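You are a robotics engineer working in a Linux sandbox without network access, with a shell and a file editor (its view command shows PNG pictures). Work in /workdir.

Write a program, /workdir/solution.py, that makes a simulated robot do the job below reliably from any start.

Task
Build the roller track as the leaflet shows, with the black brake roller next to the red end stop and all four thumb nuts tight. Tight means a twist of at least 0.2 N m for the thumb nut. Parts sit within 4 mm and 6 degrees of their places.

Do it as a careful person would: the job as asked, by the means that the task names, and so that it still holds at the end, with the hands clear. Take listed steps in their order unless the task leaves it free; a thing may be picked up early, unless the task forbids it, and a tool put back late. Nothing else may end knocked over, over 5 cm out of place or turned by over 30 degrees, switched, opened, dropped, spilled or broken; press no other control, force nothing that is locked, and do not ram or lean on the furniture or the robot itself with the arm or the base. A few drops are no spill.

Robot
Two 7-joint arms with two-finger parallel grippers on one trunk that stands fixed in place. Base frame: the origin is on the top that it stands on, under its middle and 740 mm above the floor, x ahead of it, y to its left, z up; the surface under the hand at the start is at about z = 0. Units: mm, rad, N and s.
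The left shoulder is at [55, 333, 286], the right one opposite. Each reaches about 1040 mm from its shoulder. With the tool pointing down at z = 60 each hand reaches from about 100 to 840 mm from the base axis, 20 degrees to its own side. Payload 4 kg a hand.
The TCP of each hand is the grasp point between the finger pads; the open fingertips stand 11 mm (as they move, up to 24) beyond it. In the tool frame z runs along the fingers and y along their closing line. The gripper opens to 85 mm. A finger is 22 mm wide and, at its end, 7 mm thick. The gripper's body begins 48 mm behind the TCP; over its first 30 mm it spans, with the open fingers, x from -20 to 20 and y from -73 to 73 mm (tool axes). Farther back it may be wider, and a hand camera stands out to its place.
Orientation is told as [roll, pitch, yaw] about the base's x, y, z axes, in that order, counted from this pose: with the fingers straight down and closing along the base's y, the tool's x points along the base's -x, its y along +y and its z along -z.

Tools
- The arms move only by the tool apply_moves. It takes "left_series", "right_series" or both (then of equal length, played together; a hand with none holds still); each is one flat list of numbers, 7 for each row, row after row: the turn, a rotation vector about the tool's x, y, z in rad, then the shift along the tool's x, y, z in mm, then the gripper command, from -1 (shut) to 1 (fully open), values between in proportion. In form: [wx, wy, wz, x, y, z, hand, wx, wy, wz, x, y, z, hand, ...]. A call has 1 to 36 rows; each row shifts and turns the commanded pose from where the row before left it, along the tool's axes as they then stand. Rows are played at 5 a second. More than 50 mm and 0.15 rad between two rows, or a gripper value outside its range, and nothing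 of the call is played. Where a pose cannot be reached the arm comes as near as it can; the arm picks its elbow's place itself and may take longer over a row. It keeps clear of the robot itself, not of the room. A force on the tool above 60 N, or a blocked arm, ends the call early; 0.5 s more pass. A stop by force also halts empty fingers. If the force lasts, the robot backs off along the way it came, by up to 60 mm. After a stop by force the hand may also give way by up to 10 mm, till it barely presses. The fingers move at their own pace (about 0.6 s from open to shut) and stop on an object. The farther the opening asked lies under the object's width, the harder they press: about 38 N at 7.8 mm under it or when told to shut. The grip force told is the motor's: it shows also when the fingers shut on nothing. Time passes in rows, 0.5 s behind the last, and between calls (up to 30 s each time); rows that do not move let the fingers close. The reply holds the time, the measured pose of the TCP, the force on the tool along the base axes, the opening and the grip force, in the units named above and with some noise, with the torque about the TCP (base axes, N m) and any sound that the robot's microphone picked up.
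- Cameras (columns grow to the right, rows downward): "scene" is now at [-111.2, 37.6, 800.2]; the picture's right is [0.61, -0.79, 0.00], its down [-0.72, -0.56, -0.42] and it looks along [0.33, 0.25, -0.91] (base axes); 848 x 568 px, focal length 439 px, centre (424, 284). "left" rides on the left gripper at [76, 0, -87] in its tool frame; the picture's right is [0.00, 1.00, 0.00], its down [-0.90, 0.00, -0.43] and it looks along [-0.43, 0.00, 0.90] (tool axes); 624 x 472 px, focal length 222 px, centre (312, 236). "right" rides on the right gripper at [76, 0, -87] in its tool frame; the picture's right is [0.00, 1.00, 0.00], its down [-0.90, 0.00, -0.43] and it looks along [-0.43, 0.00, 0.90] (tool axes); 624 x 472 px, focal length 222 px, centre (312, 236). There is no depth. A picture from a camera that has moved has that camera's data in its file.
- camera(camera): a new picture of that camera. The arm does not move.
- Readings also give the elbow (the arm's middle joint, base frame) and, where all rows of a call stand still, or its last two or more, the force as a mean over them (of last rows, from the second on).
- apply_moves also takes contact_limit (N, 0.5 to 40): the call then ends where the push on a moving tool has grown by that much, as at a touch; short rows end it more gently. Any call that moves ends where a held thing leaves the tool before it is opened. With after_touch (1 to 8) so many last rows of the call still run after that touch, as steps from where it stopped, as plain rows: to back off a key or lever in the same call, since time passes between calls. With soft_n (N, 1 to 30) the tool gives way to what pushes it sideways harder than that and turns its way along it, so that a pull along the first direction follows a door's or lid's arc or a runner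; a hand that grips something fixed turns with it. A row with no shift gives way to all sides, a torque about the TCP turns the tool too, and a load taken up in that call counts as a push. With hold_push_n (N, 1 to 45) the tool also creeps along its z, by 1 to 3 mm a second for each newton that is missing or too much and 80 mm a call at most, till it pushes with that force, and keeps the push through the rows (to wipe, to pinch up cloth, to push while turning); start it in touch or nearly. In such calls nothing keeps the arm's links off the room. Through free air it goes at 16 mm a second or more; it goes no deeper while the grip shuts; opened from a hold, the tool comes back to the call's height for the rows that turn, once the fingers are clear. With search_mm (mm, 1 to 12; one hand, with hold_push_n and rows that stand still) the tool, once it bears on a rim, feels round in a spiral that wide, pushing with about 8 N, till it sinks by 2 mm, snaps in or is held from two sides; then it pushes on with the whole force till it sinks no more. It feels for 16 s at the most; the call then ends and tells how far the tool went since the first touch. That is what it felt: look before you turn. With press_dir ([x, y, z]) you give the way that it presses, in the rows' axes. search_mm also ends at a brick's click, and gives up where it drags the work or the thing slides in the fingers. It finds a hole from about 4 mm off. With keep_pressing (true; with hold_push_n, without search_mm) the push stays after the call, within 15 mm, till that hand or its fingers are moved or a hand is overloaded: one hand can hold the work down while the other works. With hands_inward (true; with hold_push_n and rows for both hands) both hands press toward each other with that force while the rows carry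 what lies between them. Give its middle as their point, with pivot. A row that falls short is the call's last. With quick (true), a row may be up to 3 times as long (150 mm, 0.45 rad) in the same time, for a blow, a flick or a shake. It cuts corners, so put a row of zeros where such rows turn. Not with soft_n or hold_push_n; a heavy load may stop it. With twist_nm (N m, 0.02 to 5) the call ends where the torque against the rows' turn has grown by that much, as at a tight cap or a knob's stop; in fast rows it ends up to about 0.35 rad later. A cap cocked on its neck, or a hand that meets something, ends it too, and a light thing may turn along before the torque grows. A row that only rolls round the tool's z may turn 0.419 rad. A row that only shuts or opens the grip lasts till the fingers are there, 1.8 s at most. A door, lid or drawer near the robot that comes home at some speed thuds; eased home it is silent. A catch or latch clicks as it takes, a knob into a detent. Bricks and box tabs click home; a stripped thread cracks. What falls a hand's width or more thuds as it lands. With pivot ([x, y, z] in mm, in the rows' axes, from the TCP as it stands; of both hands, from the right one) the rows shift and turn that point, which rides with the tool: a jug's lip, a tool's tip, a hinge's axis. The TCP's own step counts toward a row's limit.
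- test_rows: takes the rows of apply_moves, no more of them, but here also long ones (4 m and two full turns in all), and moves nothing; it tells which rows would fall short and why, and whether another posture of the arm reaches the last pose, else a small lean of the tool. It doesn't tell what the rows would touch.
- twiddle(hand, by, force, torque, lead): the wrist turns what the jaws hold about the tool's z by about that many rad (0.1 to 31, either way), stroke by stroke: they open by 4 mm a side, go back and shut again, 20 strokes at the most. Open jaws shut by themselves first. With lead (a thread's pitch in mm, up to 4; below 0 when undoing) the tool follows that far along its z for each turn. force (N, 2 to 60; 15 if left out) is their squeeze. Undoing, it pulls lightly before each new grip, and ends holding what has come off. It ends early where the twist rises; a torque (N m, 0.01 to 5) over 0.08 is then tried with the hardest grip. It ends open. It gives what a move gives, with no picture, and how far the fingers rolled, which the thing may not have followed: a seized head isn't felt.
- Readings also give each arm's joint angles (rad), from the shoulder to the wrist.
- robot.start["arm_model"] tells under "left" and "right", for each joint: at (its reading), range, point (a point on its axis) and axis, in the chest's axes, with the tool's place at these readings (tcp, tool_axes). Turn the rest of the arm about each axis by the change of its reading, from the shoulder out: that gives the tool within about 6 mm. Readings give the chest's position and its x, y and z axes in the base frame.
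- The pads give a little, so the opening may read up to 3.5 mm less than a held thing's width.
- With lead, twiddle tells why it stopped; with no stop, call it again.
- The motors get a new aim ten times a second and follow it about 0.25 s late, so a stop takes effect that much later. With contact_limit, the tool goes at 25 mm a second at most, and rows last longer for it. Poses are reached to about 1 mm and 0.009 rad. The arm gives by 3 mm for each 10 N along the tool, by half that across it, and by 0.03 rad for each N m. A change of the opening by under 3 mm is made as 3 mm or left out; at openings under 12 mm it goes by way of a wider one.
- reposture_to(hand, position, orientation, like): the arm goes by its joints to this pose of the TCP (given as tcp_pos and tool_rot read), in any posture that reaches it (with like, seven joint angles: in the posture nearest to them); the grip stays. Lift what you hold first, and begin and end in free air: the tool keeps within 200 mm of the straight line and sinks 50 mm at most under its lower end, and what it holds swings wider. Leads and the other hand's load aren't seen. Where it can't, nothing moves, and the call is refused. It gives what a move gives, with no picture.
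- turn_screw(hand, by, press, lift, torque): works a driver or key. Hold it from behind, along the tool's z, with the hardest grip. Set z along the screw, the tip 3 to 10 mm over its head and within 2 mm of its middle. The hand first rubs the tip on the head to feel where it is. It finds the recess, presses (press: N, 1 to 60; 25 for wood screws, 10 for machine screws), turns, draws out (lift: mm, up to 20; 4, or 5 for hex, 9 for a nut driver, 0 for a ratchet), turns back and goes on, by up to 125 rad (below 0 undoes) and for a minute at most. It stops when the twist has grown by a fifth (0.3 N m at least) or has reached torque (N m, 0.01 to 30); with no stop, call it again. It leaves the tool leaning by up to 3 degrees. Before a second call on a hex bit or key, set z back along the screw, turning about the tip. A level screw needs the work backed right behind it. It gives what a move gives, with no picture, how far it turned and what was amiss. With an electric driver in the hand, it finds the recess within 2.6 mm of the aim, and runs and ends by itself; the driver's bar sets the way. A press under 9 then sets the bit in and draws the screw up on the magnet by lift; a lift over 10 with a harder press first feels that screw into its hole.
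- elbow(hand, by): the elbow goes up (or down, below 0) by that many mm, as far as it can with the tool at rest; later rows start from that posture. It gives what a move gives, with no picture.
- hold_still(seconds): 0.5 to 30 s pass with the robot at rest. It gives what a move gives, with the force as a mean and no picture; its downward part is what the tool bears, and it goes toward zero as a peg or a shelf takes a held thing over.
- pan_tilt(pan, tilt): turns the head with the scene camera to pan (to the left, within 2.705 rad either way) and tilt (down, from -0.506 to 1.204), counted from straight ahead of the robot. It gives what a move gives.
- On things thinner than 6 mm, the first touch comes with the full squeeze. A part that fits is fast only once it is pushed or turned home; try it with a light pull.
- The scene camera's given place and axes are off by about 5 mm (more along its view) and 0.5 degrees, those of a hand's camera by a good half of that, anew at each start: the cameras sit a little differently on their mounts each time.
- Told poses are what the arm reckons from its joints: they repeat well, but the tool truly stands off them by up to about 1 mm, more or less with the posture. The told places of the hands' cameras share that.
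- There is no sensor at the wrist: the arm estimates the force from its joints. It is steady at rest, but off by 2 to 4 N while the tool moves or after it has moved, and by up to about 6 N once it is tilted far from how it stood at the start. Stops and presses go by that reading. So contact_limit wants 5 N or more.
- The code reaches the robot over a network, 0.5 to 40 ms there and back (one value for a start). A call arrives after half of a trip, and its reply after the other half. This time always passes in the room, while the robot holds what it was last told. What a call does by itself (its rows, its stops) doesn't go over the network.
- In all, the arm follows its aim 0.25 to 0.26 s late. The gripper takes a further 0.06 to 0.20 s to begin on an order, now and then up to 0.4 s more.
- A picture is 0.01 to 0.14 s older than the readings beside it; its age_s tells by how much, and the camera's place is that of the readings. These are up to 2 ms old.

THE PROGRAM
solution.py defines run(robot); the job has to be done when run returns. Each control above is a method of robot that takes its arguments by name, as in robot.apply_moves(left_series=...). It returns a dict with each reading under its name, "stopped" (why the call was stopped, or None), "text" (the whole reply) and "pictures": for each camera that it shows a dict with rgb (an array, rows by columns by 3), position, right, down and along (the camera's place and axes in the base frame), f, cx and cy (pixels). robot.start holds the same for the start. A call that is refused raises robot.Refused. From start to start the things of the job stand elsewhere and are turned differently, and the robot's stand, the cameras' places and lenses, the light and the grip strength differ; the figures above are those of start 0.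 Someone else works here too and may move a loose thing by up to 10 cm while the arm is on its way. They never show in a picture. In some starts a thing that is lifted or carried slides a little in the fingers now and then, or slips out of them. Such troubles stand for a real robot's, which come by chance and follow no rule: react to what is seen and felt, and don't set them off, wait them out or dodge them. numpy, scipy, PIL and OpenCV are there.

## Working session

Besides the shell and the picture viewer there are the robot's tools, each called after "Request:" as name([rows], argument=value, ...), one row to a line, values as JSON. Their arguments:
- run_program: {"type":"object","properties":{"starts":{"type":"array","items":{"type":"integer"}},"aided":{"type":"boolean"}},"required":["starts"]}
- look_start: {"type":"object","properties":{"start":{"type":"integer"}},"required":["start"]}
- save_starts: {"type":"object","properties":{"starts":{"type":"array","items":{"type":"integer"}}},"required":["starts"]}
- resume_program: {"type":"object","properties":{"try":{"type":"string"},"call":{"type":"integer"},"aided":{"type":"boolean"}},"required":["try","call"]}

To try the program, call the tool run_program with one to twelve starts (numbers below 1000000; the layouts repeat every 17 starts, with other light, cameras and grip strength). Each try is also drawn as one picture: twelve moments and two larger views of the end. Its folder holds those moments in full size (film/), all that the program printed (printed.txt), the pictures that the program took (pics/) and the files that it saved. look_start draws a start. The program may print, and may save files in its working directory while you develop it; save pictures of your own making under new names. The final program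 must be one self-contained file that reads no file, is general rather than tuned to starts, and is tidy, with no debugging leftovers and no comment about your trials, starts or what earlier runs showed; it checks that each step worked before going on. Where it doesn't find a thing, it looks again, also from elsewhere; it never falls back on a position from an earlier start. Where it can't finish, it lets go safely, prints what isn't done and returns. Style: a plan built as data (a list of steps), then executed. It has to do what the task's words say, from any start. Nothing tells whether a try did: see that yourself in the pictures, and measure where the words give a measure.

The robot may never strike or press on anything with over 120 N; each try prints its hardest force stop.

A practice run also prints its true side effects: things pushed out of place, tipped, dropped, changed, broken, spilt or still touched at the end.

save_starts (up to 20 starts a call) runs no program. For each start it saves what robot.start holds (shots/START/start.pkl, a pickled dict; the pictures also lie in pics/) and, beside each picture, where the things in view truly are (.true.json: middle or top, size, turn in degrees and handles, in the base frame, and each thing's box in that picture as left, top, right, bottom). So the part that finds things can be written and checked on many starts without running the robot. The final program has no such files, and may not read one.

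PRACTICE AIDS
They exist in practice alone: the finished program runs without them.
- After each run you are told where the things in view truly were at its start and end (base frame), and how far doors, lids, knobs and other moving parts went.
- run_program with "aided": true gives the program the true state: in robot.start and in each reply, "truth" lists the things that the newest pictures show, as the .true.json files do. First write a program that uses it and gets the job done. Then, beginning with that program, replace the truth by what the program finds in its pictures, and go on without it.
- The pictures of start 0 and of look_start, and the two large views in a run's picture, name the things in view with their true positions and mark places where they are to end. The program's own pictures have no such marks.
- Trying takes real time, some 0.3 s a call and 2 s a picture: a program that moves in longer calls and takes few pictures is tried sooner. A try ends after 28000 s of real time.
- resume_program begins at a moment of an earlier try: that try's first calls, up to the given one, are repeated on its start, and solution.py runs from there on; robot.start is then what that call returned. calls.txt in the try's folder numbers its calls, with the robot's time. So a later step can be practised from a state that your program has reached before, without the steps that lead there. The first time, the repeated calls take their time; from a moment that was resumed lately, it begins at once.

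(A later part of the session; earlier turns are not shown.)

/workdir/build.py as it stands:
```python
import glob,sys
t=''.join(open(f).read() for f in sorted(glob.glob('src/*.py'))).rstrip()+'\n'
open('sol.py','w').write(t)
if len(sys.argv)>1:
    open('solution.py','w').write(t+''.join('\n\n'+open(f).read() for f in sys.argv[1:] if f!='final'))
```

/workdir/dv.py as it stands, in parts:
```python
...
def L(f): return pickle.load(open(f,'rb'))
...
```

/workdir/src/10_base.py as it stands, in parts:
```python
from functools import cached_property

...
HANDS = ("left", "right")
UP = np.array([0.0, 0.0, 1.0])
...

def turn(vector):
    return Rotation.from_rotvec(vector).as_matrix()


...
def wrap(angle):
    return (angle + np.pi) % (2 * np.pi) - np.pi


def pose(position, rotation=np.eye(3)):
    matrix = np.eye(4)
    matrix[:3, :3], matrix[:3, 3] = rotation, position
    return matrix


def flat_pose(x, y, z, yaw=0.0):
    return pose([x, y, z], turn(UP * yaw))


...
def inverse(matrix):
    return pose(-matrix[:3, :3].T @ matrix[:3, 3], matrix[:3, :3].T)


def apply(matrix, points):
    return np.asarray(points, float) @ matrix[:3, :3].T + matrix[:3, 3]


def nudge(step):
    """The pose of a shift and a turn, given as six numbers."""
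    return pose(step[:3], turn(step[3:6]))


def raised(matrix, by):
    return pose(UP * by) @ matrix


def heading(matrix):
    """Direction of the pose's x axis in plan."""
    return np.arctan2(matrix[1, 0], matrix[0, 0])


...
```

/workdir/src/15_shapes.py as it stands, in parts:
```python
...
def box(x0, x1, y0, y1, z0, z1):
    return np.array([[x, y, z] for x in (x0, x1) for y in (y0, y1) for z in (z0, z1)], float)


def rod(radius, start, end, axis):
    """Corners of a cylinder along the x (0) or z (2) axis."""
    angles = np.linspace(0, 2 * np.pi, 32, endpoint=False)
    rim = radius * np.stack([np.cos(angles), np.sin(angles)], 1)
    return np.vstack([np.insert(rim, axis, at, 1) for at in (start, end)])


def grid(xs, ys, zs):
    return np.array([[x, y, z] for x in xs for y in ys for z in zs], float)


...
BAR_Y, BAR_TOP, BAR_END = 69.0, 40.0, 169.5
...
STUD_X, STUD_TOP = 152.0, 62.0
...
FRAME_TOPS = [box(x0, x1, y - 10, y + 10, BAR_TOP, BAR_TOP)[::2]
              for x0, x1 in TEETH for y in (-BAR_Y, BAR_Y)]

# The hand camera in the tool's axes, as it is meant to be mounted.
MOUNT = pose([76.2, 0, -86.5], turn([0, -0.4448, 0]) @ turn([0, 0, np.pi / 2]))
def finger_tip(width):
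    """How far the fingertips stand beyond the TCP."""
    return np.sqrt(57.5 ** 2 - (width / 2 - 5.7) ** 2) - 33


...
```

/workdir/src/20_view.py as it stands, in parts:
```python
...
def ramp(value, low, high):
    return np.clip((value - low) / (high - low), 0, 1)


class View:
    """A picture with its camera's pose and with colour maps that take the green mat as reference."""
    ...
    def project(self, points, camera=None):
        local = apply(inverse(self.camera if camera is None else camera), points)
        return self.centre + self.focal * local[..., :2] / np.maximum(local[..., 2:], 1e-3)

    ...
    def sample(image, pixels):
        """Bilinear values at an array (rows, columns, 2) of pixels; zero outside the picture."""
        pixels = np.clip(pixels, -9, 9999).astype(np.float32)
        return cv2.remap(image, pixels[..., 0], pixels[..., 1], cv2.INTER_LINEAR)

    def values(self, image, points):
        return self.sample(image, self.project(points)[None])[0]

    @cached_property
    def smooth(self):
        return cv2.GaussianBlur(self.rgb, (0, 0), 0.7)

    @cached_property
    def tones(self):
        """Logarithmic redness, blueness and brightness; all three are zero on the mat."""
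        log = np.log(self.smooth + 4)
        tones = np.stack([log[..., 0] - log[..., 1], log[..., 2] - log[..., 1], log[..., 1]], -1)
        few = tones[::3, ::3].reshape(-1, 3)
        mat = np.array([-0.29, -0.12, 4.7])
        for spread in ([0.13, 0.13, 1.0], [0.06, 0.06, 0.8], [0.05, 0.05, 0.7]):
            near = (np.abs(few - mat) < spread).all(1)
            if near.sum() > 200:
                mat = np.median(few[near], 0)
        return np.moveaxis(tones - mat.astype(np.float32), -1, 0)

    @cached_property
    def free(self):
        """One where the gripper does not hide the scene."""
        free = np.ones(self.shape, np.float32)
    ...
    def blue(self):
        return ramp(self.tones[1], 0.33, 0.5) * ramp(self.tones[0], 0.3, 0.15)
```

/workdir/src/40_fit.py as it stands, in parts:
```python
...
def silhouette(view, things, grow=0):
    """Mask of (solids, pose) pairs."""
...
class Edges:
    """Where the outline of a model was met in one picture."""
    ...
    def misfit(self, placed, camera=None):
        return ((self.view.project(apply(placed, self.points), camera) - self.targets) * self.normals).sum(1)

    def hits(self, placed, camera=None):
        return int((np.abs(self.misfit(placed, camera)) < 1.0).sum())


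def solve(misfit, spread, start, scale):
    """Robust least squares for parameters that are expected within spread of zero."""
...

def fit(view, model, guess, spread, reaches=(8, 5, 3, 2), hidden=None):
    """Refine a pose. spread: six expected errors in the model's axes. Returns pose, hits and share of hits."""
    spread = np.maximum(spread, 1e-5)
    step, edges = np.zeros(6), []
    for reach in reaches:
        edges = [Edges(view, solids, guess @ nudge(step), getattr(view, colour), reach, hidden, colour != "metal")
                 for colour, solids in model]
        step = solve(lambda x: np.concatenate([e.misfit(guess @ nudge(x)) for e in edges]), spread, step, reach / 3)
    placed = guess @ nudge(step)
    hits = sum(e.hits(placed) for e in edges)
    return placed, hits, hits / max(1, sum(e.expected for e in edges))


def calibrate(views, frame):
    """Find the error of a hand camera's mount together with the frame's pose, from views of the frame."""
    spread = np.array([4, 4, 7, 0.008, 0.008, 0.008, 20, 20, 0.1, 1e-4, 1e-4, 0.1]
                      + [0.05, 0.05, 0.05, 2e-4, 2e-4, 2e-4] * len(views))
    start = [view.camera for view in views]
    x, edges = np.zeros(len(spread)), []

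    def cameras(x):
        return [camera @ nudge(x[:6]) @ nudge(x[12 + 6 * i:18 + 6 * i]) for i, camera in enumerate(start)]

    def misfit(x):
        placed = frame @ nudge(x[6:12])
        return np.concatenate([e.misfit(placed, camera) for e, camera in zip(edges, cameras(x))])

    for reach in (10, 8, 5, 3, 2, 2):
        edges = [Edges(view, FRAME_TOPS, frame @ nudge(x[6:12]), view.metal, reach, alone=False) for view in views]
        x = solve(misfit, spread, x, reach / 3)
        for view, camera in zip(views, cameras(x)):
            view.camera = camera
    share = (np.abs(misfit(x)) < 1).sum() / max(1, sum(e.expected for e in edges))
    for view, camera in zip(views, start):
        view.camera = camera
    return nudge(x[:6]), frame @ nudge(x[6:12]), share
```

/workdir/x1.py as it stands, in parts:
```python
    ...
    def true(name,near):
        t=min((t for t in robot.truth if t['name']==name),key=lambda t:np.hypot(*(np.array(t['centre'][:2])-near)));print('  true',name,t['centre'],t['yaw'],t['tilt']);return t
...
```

View /workdir/v/a.png

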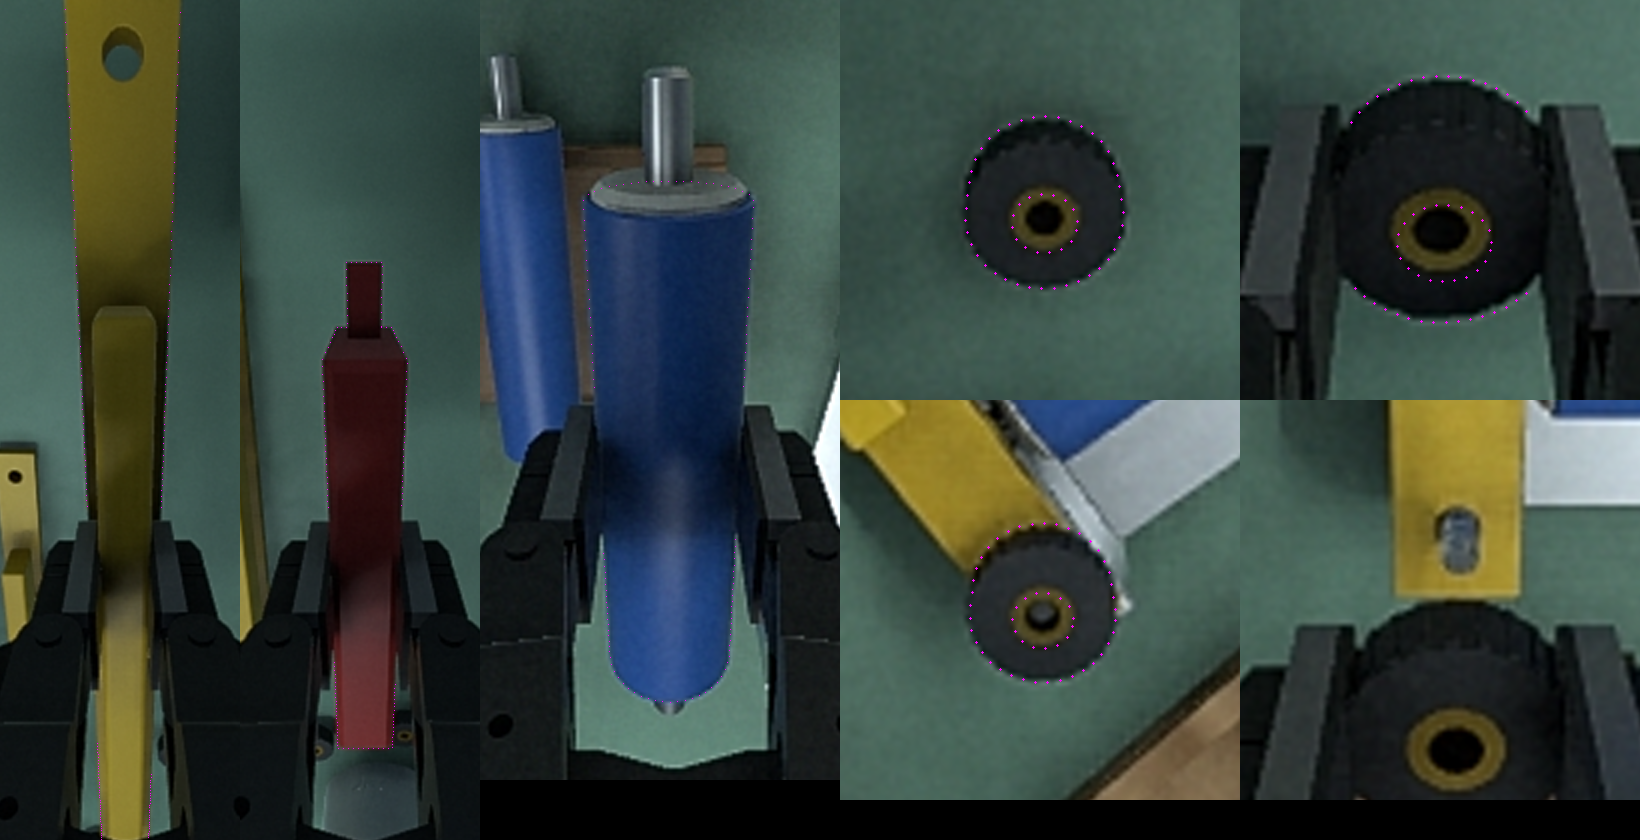

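```bash
cd /workdir; python3 - <<'E'
t=open('src/10_base.py').read()
t=t.replace('from functools import cached_property','from dataclasses import dataclass\nfrom functools import cached_property\nfrom itertools import product')
t='''"""Build the roller track: rollers, brake roller, end stop, guide rails and thumb nuts.

The frame is found in the pictures and serves to calibrate each hand's camera. Each part is then
measured where it lies, again in the fingers, and once more in its place. Units: mm, rad, N.
"""
'''+t
t=t.replace('''def turn(vector):
    return Rotation.from_rotvec(vector).as_matrix()
''','''def turn(vector):
    return cv2.Rodrigues(np.asarray(vector, float))[0]
''')
open('src/10_base.py','w').write(t)

t=open('src/15_shapes.py').read()
t=t.replace('''# The hand camera in the tool's axes''','''FRAME_MODEL = [("metal", FRAME_TOPS, [])]
STUD_MODEL = [("not_yellow", [rod(3.0, 53, STUD_TOP - 0.5, 2)], [])]


@dataclass(frozen=True, eq=False)
class Part:
    """A kind of part. Its origin is its middle, and its x runs along it."""
    name: str
    colour: str
    solids: list
    half: tuple          # half length, width and height of its coloured body
    levels: tuple        # heights of its middle where it may lie
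    held_width: float
    opening: float       # of the fingers on their way to it
    tip_level: float     # of the fingertips when they hold it
    offsets: tuple       # of the grip along it, toward the hand's camera
    round_: bool = False

    def model(self, eye):
        """(colour, solids, solids that hide them) for a camera at eye, in the part's axes."""
        if self is NUT:
            return [(self.colour, self.solids, []), ("brass", [rod(5.5, 8, 8, 2)], [])]
        if self.round_ and abs(eye[0]) > self.half[0] + 2:
            face = [rod(14, *[np.copysign(self.half[0], eye[0])] * 2, 0)]
            return [(self.colour, self.solids, face), ("not_" + self.colour, face, [])]
        return [(self.colour, self.solids, [])]

    @cached_property
    def spheres(self):
        """Rows of x, y, z and radius that cover it."""
        length = np.abs(np.vstack(self.solids)[:, 0]).max() + (8 if self.round_ else -8)
        return np.array([[x, 0, 0, max(self.half[1:])] for x in np.linspace(-length, length, int(length / 12) + 2)])


ROLLER = Part("track roller", "blue", [rod(14, -53, 53, 0)], (53, 14, 14), (22, 14), 28, 33.5, -8, (0,), True)
BRAKE = Part("brake roller", "black", ROLLER.solids, ROLLER.half, ROLLER.levels, 28, 36, -8, (0,), True)
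STOP = Part("end stop", "red", [box(-55.3, 55.3, -8, 8, -26, 24.7), box(-72, 72, -4, 4, -14, -1.3)],
            (55, 8, 26), (26,), 16, 30, 3, (0,))
RAIL = Part("guide rail", "yellow", [box(-165.3, 165.3, -10.4, 10.4, -16, -8.2), box(-107.6, 107.6, -5.5, 5.5, -9, 15.5)],
            (165, 10, 16), (16,), 12, 24, -4, (30, 55, 78))
NUT = Part("thumb nut", "nut", [rod(13.3, -6, 8, 2)], (13, 13, 8), (8,), 26, 38, -4, (0,))

# The hand camera in the tool's axes''')
t+='''def hand_spheres(width):
    """Rows of x, y, z and radius that cover the gripper, its camera and the wrist."""
    half, tip = width / 2, finger_tip(width)
    rows = [[0, 0, -z, 47] for z in range(100, 320, 40)] + [[80, 0, -97, 28], [48, 0, -112, 30]]
    for side in (-1, 1):
        rows += [[0, side * (half + 4), tip - 9, 12], [0, side * (half + 4), tip - 28, 12],
                 [0, side * (half + 15), tip - 51, 19], [0, side * 46, -76, 23], [45, side * 18, -165, 34]]
    return np.array(rows, float)


'''
open('src/15_shapes.py','w').write(t)

t=open('src/20_view.py').read()
t+='''    @cached_property
    def nut(self):
        return self.neutral * ramp(self.tones[2], 0.5, 0.1)

    @cached_property
    def brass(self):
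        return ramp(self.tones[1], 0.02, -0.2) * ramp(self.tones[0], 0.15, 0.3)

    def colour(self, name):
        return 1 - getattr(self, name[4:]) if name.startswith("not_") else getattr(self, name)


'''
t=t.replace("ramp(self.tones[0], 0.3, 0.15)\n\n\n","ramp(self.tones[0], 0.3, 0.15)\n\n")
open('src/20_view.py','w').write(t)

t=open('src/40_fit.py').read()
a=t.index('def fit(');b=t.index('def calibrate')
t=t[:a]+'''def fit(view, model, guess, spread, reaches=(8, 5, 3, 2), hidden=()):
    """Refine a pose. spread: six expected errors in the model's axes; hidden: (solids, pose) in the way.

    Returns the pose, and the share of its visible outline that the picture bears out."""
    spread = np.maximum(spread, 1e-5)
    covered = silhouette(view, hidden, 1)
    step, edges = np.zeros(6), []
    for reach in reaches:
        placed = guess @ nudge(step)
        edges = [Edges(view, solids, placed, view.colour(colour), reach,
                       np.maximum(covered, silhouette(view, [(before, placed)])), colour != "metal")
                 for colour, solids, before in model]
        step = solve(lambda x: np.concatenate([e.misfit(guess @ nudge(x)) for e in edges]), spread, step, reach / 3)
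    placed = guess @ nudge(step)
    return placed, sum(e.hits(placed) for e in edges) / (8 + sum(e.expected for e in edges))


def fit_part(view, part, guess, spread, reaches=(8, 5, 3, 2), hidden=()):
    return fit(view, part.model(apply(inverse(guess), view.camera[:3, 3])), guess, spread, reaches, hidden)


def stop_end_votes(views, frame):
    """Above zero if the narrow last tooth is at the frame's +x end."""
    votes = 0.0
    for view in views:
        slope = np.hypot(*[np.linalg.norm(np.gradient(view.smooth, axis=k), axis=2) for k in (0, 1)])
        for x, sign in ((109.8, 1), (-130.2, 1), (-109.8, -1), (130.2, -1)):
            for y in (-BAR_Y, BAR_Y):
                points = apply(frame, grid(x + np.arange(-1.5, 1.6, 0.5), y + np.arange(-6, 7, 2), [BAR_TOP]))
                if view.values(view.free, points).min() > 0.9:
                    votes += sign * (np.log(2 + view.values(slope, points).reshape(7, 7).mean(1).max()) - 2)
    return votes


'''+t[b:]
t=t.replace("spread = np.array([4, 4, 7, 0.008, 0.008, 0.008, 20, 20, 0.1, 1e-4, 1e-4, 0.1]\n                      + [0.05, 0.05, 0.05, 2e-4, 2e-4, 2e-4] * len(views))",
 "spread = np.array([4, 4, 7, 0.006, 0.006, 0.006, 20, 20, 0.3, 1e-4, 1e-4, 0.1]\n                      + [0.1, 0.1, 0.1, 3e-4, 3e-4, 3e-4] * len(views))")
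open('src/40_fit.py','w').write(t)
E
cat > src/30_search.py <<'E'
# ---------------------------------------------------------------- coarse search in plan

class Window:
    """A rectangle of the table, cut into cells; rows are x and columns y."""

    def __init__(self, x, y, half_x, half_y, cell=4.0):
        self.cell = cell
        self.xs, self.ys = np.arange(x - half_x, x + half_x, cell), np.arange(y - half_y, y + half_y, cell)
        self.points = grid(self.xs, self.ys, [0]).reshape(len(self.xs), len(self.ys), 3)

    def show(self, view, image, z):
        """The image as seen from above on the level z."""
        return view.sample(image * view.free, view.project(self.points + UP * z))

    def values(self, cells, points):
        index = np.round((points[..., :2] - self.points[0, 0, :2]) / self.cell).astype(int)
        return cells[np.clip(index[..., 0], 0, len(self.xs) - 1), np.clip(index[..., 1], 0, len(self.ys) - 1)]

    def inside(self, placed, half_x, half_y):
        local = np.abs(apply(inverse(placed), self.points))
        return (local[..., 0] < half_x) & (local[..., 1] < half_y)

    def pale(self, views, z):
        """One where the views show something pale, minus one where they show the mat."""
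        seen = sum(self.show(view, np.ones(view.shape, np.float32), z) for view in views)
        return sum(self.show(view, view.metal - view.mat, z) for view in views) / np.maximum(seen, 1)

    def best_places(self, cells, pattern, yaws, count=1, spacing=30.0):
        """Slide and turn a pattern, a list of (points, weight), over a map. Returns (score, pose) pairs."""
        reach = int(max(np.hypot(*points[:, :2].T).max() for points, _ in pattern) / self.cell) + 2
        best = np.full(cells.shape, -9.0, np.float32)
        best_yaw = np.zeros_like(best)
        for yaw in yaws:
            kernel = np.zeros((2 * reach + 1,) * 2, np.float32)
            for points, weight in pattern:
                index = np.round(apply(flat_pose(0, 0, 0, yaw), points)[:, :2] / self.cell).astype(int) + reach
                np.add.at(kernel, tuple(index.T), weight / len(points))
            score = cv2.filter2D(cells, -1, kernel, borderType=cv2.BORDER_CONSTANT)
            best_yaw[score > best] = yaw
            best = np.maximum(best, score)
        places = []
        for _ in range(count):
            i, j = np.unravel_index(best.argmax(), best.shape)
            places.append((float(best[i, j]), flat_pose(self.xs[i], self.ys[j], 0, float(best_yaw[i, j]))))
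            best[self.inside(places[-1][1], *np.broadcast_to(spacing, 2))] = -9
        return places


TABLE = Window(350, 100, 550, 1000)


def search_frame(views):
    along = np.arange(-165, 166, 3)
    bars = grid(along, (-75, -69, -63, 63, 69, 75), [0])
    beside = np.vstack([grid(along, (-96, -90, 90, 96), [0]), grid(along[14:-14], (-44, -38, 38, 44), [0]),
                        grid((-190, -184, 184, 190), np.arange(-78, 79, 3), [0])])
    pattern = [(bars, 0.5), (beside, -0.5)]
    return TABLE.best_places(TABLE.pale(views, BAR_TOP), pattern, np.radians(np.arange(0, 180, 2)))[0]


def search_leaflets(views, window, frame, back, count):
    """The middles of the lower edges of leaflets; their x points into them. back: bearing of the wall."""
    along = np.arange(-205, 206, 4)
    pattern = [(grid((4, 10, 16, 30), along, [0]), 0.4), (grid((-16, -10, -4), along, [0]), -0.4),
               (grid((4, 10), (-202, -196, -190, 190, 196, 202), [0]), 0.1),
               (grid((0, 6), (-232, -226, -220, 220, 226, 232), [0]), -0.1)]
    pale = window.pale(views, 0) * ~window.inside(frame, 180, 88)
    return window.best_places(pale, pattern, back + np.radians(np.arange(-30, 31, 2)), count, (400, 300))


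def search_part(views, window, part, allowed, count):
    """Likely places of a part as (score, pose), the best first. allowed: the cells where it may lie."""
    level = part.levels[0]
    colour = sum(window.show(view, view.colour(part.colour), level) for view in views)
    known = colour + sum(window.show(view, view.mat, level) for view in views)
    cells = np.where(allowed, colour / np.maximum(known, 0.8), 0).astype(np.float32)
    length, width, _ = part.half
    if part is NUT:
        def ring(*radii):
            return np.vstack([rod(radius, 0, 0, 2) for radius in radii])
        pattern, yaws = [(ring(7, 9, 11), 1.0), (ring(20, 24), -1.0)], [0.0]
    else:
        along, across = np.arange(-length + 4, length - 3, 2.0), np.linspace(-0.6, 0.6, 5) * width
        ends = np.array([-16, -11, 11, 16]) + np.array([-1, -1, 1, 1]) * (length if part is not STOP else 62)
        pattern = [(grid(along, across, [0]), 1.0), (grid(ends, across, [0]), -0.4),
                   (grid(along, (-20, 20) if part.round_ else (-26, -22, 22, 26), [0]), -0.6)]
        yaws = np.arange(0, np.pi, min(0.1, 6 / length))
    places = window.best_places(cells, pattern, yaws, count, (length + 10, width + 10))
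    return [(score, raised(place, level)) for score, place in places if score > 0.3]


E
cat > src/45_room.py <<'E'
# ---------------------------------------------------------------- what stands in the way

class Room:
    """Tall things that hands and loads keep clear of, and the cells where the mat is bare."""

    def __init__(self, shoulders):
        self.posts = np.array([[*shoulder[:2], 52.0] for shoulder in shoulders] + [[10.0, 0.0, 55.0]])
        self.leaflets = []
        self.wall = None
        self.bare = np.zeros(TABLE.points.shape[:2], np.float32)

    def note(self, view):
        """Mat that a view shows is bare; right under a hand's camera, what is not mat is taken."""
        mat = TABLE.show(view, view.mat, 0)
        if view.tool is not None:
            eye = view.camera[:3, 3]
            below = np.linalg.norm(TABLE.points[..., :2] - eye[:2], axis=2) < 0.75 * eye[2]
            self.bare[below & (TABLE.show(view, np.ones(view.shape, np.float32), 0) > 0.99)] = 0
        self.bare = np.maximum(self.bare, mat)

    def find_wall(self, frame):
        """The wall runs along the frame, at the far edge of the mat."""
        back = heading(frame) + np.pi / 2
        if np.cos(back) < 0:
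            back = wrap(back + np.pi)
        depth = apply(inverse(flat_pose(0, 0, 0, back)), TABLE.points[self.bare > 0.8])[:, 0]
        self.wall = flat_pose(0, 0, 0, back) @ flat_pose(np.percentile(depth, 99.7), 0, 0)

    def distance(self, points):
        gaps = [-apply(inverse(self.wall), points)[..., 0]]
        gaps += [np.hypot(points[..., 0] - x, points[..., 1] - y) - radius for x, y, radius in self.posts]
        for leaflet in self.leaflets:
            x, y, z = np.moveaxis(apply(inverse(leaflet), points), -1, 0)
            section = np.maximum(0.342 * z + 0.94 * (np.abs(x - 96) - 96), z - 265)
            beside = np.abs(y) - 210
            gaps.append(np.where((section > 0) & (beside > 0), np.hypot(section, beside), np.maximum(section, beside)))
        return np.min(gaps, 0)

    def clearance(self, tools, spheres):
        """For each tool pose, the least gap between the spheres that ride on it and anything tall."""
        tools = np.asarray(tools)
        centres = spheres[:, :3] @ np.swapaxes(tools[:, :3, :3], 1, 2) + tools[:, None, :3, 3]
        return (self.distance(centres) - spheres[:, 3]).min(1)

    def taken(self, points):
        """Share of the points under which the mat is not bare."""
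        return float(np.mean(TABLE.values(self.bare, points) < 0.4))


E
python3 build.py; cat > t5.py <<'E'
from dv import *
for s in range(17):
    st=L(f'shots/{s}/start.pkl');t=time.time()
    V=[View(st['pictures']['scene'])]+[View(st['pictures'][h],st[h+'_tcp_pos'],85) for h in HANDS]
    sc,f=search_frame(V);R=Room([np.array([60,330]),np.array([60,-330])])
    for v in V:R.note(v)
    R.find_wall(f);ls=search_leaflets(V,TABLE,f,heading(R.wall),4)
    print(s,f'{sc:.2f} wall',round(-apply(inverse(R.wall),f[:3,3])[0]),[(round(a,2),*apply(inverse(f),l[:3,3])[:2].round().astype(int).tolist()) for a,l in ls],end=' ')
    R.leaflets=[l for a,l in ls if a>.6]
    tr=[x for c in('scene','left','right') for x in json.load(open(f'shots/{s}/pics/000_{c}.true.json'))['things']]
    ok=(R.distance(TABLE.points)>0)&~TABLE.inside(f,175,100)&(cv2.blur(R.bare,(41,41))>.25)
    for p in (ROLLER,BRAKE,STOP,RAIL,NUT):
        T={tuple(x['centre'][:2]) for x in tr if x['name']==p.name};o=[]
        for a,P in search_part(V,TABLE,p,ok,8):
            d=min(np.hypot(*(P[:2,3]-x)) for x in T);o.append(f'{a*100:.0f}'+('' if d<12 else f'~{d:.0f}' if d<45 else 'x'))
        print('|',p.name[:2],len(T),' '.join(o),end=' ')
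    print(f'{time.time()-t:.0f}s')
E
python3 t5.py
```

```text
0 0.77 wall 424 [(0.79, 24, -224), (0.75, -884, -224), (0.57, -504, -416), (0.45, -200, 500)] | tr 4 100 100 99 98 66x 63x 34x | br 1 92 85x 80x 74x 73x 68x 67x 67x | en 1 82 58~21 54x 36x 35x 34x 33x 33x | gu 2 100 82 37~12 34x 33x 33x 30x | th 4 68x 66 65 63x 63 62x 61x 59x 3s
1 0.80 wall 424 [(0.87, 44, -180), (0.61, -548, -428), (0.53, -416, 228), (0.47, 688, 484)] | tr 4 99 99 99 98 63x 53x 53x | br 1 85x 77x 75x 67 64x 64x 61x 58x | en 1 74 47~20 44x 39x 35x 35x 35x 33x | gu 2 95 92 40~31 37x 31~23 30x | th 3 71x 63x 63x 62x 61x 59 59x 59x 3s
2 0.90 wall 428 [(0.87, 112, -176), (0.66, -496, -428), (0.51, -880, -220), (0.49, 128, 272)] | tr 4 100 97 87 71 59x 57x 45x | br 1 85 78x 78x 72x 68x 67x 65x 64x | en 1 91 54x 49x 47x 39x 39x 39x 36~32 | gu 2 90 88 48~21 | th 4 75x 70 69x 67x 67x 65x 63x 63x 3s
3 0.90 wall 424 [(0.96, -36, -192), (0.7, 376, -424), (0.58, -688, 188), (0.57, 444, 248)] | tr 4 74 73 71 68 57x 56~44 56x 55x | br 1 77x 77x 74 72x 65x 65x 65x 62x | en 1 73~16 62 57x 39x 37x 37x 37x 36x | gu 2 99 99 33x 32x 32x 31~14 31x 31x | th 4 77x 72 71x 68 67x 66x 66x 61x 3s
4 0.84 wall 428 [(0.83, 68, -160), (0.76, -888, -216), (0.74, -364, -428), (0.45, -124, 508)] | tr 4 94 89 88 64x 64x 54x 46~14 33x | br 1 82x 80 78x 75x 65x 65x 64x 64x | en 1 79 54x 40x 40~22 36x 34x 33x 32x | gu 2 92 84 35~15 33x 31~16 | th 4 90x 74x 71 70 69x 69 67x 67x 3s
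5 0.77 wall 420 [(0.97, 56, -152), (0.82, -368, -424), (0.67, -880, -220), (0.57, -788, 232)] | tr 4 100 100 99 99 63x 60x 31x | br 1 81x 79x 77 72x 70x 68x 67x 67x | en 1 83 48x 46x 36x 35x 35x 34x 34x | gu 2 90 84 45~26 36x 33x 31x 31~20 | th 4 79 75 74x 71x 70x 67x 64x 64 3s
6 0.83 wall 420 [(0.92, 116, -208), (0.86, -884, -224), (0.67, -432, -424), (0.49, 76, 240)] | tr 4 100 100 99 99 57x 52x | br 1 86 72x 65x 65x 64x 63x 62x 60x | en 1 92 53x 44x 39x 39~35 32x 32~26 31x | gu 2 87 87 46~23 42~19 41x 30x | th 4 72x 69x 68 67 64x 64x 63x 63x 3s
7 0.92 wall 424 [(0.91, 16, -168), (0.66, -532, -424), (0.62, 336, 232), (0.55, -540, 288)] | tr 4 73 60~36 58~26 56x 56x 54~28 53x 53x | br 1 83x 79x 76x 73x 72~34 65x 65x 65x | en 1 71 56~26 51x 41~38 39x 39x 35~44 34x | gu 2 95 91 38~20 32x 31x 31x | th 4 63x 63x 63 62x 62x 62 61x 60x 3s
8 0.89 wall 424 [(0.9, 40, -176), (0.6, -452, -424), (0.56, -636, 284), (0.53, 248, 236)] | tr 4 100 100 72~14 61 51~25 49~32 48x 46x | br 1 71x 70 69x 67x 65x 65x 64x 62x | en 1 63 51~13 44x 39x 34x 33~35 | gu 2 76 70 41~34 34x 33~37 | th 4 72x 69x 65x 64x 63x 62 62x 58x 2s
9 0.88 wall 424 [(0.89, -20, -152), (0.69, -500, 260), (0.68, -496, -424), (0.66, 352, 264)] | tr 4 96 67~34 60x 58x 36x 34x 30x | br 1 83x 75x 68x 65x 64x 61x 60x 58x | en 1 94 53x 44x 44x 41x 40x 40x 32x | gu 2 100 100 56x 45x 37x 34x 32x 31x | th 4 79 78x 75 70x 65x 62x 61 58x 2s
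10 0.85 wall 436 [(0.76, 28, -160), (0.66, 364, 260), (0.65, -516, -440), (0.55, -436, 284)] | tr 4 71 69~18 66~18 65 64~39 60~45 60x 58x | br 1 73x 71x 68~20 65x 65x 63x 60 57x | en 1 70~12 69~19 54x 51~42 44x 35x 32x 31x | gu 2 100 99 41~24 34x 33~16 33x 33x 32x | th 4 70x 69x 61 60x 60x 59x 57x 56x 2s
11 0.78 wall 424 [(0.81, 124, -196), (0.65, -512, -416), (0.58, 348, 272), (0.53, -576, 248)] | tr 4 70 70 70 69 60x 58x 55x 54~44 | br 1 71x 65x 64x 64~13 60x 58x 56x 54x | en 1 81 54x 43~20 40x 38x 35x 34x 31x | gu 2 98~13 93~13 35~38 32~28 | th 4 73x 68x 66x 63x 63x 63x 63x 62x 3s
12 0.56 wall 435 [(0.95, -887, -189), (0.66, 77, -195), (0.64, -347, -416), (0.46, 12, 220)] | tr 4 99 93 78 54 49x 45x 36x 34x | br 1 77x 71x 70x 67x 63x 61x 60x 57x | en 1 73 55~19 45x 42x 31x | gu 2 92 77 36~18 33x 33x 32x 31x | th 4 68x 67x 64x 64x 64x 63 62x 61 3s
13 0.86 wall 428 [(0.92, 36, -212), (0.69, -580, 172), (0.54, -496, -428), (0.53, 488, 200)] | tr 4 96 94 74 70 55~39 51~19 | br 1 77 76x 73x 71x 69x 66x 63x 63x | en 1 79 70~18 56x 41x 38x 37x 36~26 34x | gu 2 98 93 38~40 36x 35~36 35x 32x 32x | th 4 68x 66x 66x 63 60x 60x 60x 59x 3s
14 0.86 wall 427 [(0.94, 5, -218), (0.48, 338, -436), (0.43, -725, 123), (0.34, -276, 718)] | tr 4 100 100 100 100 53x 49x 30x 30x | br 1 90 67x 61x 56x 55x 50x 49x 48x | en 1 68 56~15 53x 51~31 45x 42x 33x 33x | gu 2 88 88 37x 37~28 35~30 34~39 | th 4 78x 71x 68x 67x 66x 65x 60x 60x 3s
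15 0.92 wall 419 [(0.95, 21, -220), (0.45, 454, -422), (0.33, -282, 733), (0.29, -282, -211)] | tr 4 100 100 100 99 59x 49x 49x 39x | br 1 92 55x 55x 54x 51x 51x 50x 49x | en 1 69~16 67~25 61x 55 50~34 47x 32x 31x | gu 2 84 80 33~15 33~15 31~38 31x | th 4 72x 68x 67x 66x 65x 63x 63x 62x 2s
16 0.65 wall 424 [(0.79, -16, -216), (0.58, -468, 252), (0.52, 548, 244), (0.51, 428, -420)] | tr 4 71 70 69 68 58x 56~43 54~45 54x | br 1 88x 77x 66x 65x 63 53x 53x 51x | en 1 71~13 60 52x 42x 41x 34~33 33x 32x | gu 2 92 83~12 39x 37x 33x 31x | th 4 71x 66x 65x 65x 64x 62x 59x 58x 3s
```

```bash
cd /workdir && ls -la && ls src && wc -l src/*.py && cat build.py
```

```text
total 160
drwxr-xr-x  8 agent agent  4096 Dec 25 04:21 .
drwxr-xr-x 22 root  root   4096 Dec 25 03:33 ..
-rw-r--r--  1 agent agent   247 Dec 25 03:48 build.py
-rw-r--r--  1 agent agent   440 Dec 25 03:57 c13.pkl
-rw-r--r--  1 agent agent  1055 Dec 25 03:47 cs.py
-rw-r--r--  1 agent agent  1063 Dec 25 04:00 dev.py
-rw-r--r--  1 agent agent  1698 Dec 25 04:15 dv.py
-rw-r--r--  1 agent agent  5630 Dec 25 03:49 frames.pkl
-rw-r--r--  1 agent agent  2131 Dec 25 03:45 geo.py
-rw-r--r--  1 agent agent  1489 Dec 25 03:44 m1.py
-rw-r--r--  1 agent agent   825 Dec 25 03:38 mont.py
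drwxr-xr-x  2 agent agent  4096 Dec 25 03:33 pics
drwxr-xr-x  8 agent agent  4096 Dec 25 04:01 runs
drwxr-xr-x 19 agent agent  4096 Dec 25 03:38 shots
-rw-r--r--  1 agent agent 31399 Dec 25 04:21 sol.py
-rw-r--r--  1 agent agent 27156 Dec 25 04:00 solution.py
drwxr-xr-x  2 agent agent  4096 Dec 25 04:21 src
drwxr-xr-x  3 agent agent  4096 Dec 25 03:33 start0
-rw-r--r--  1 agent agent  1029 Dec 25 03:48 t1.py
-rw-r--r--  1 agent agent  1230 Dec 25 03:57 t2.py
-rw-r--r--  1 agent agent  1869 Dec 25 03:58 t3.py
-rw-r--r--  1 agent agent  3488 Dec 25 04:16 t4.py
-rw-r--r--  1 agent agent  1148 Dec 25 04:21 t5.py
drwxr-xr-x  2 agent agent  4096 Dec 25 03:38 v
-rw-r--r--  1 agent agent  3279 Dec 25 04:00 x1.py
-rw-r--r--  1 agent agent  1700 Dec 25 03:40 xlib.py
10_base.py
15_shapes.py
20_view.py
30_search.py
40_fit.py
45_room.py
50_arm.py
   82 src/10_base.py
  101 src/15_shapes.py
  109 src/20_view.py
   91 src/30_search.py
  158 src/40_fit.py
   49 src/45_room.py
  108 src/50_arm.py
  698 total
import glob,sys
t=''.join(open(f).read() for f in sorted(glob.glob('src/*.py'))).rstrip()+'\n'
open('sol.py','w').write(t)
if len(sys.argv)>1:
    open('solution.py','w').write(t+''.join('\n\n'+open(f).read() for f in sys.argv[1:] if f!='final'))
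```

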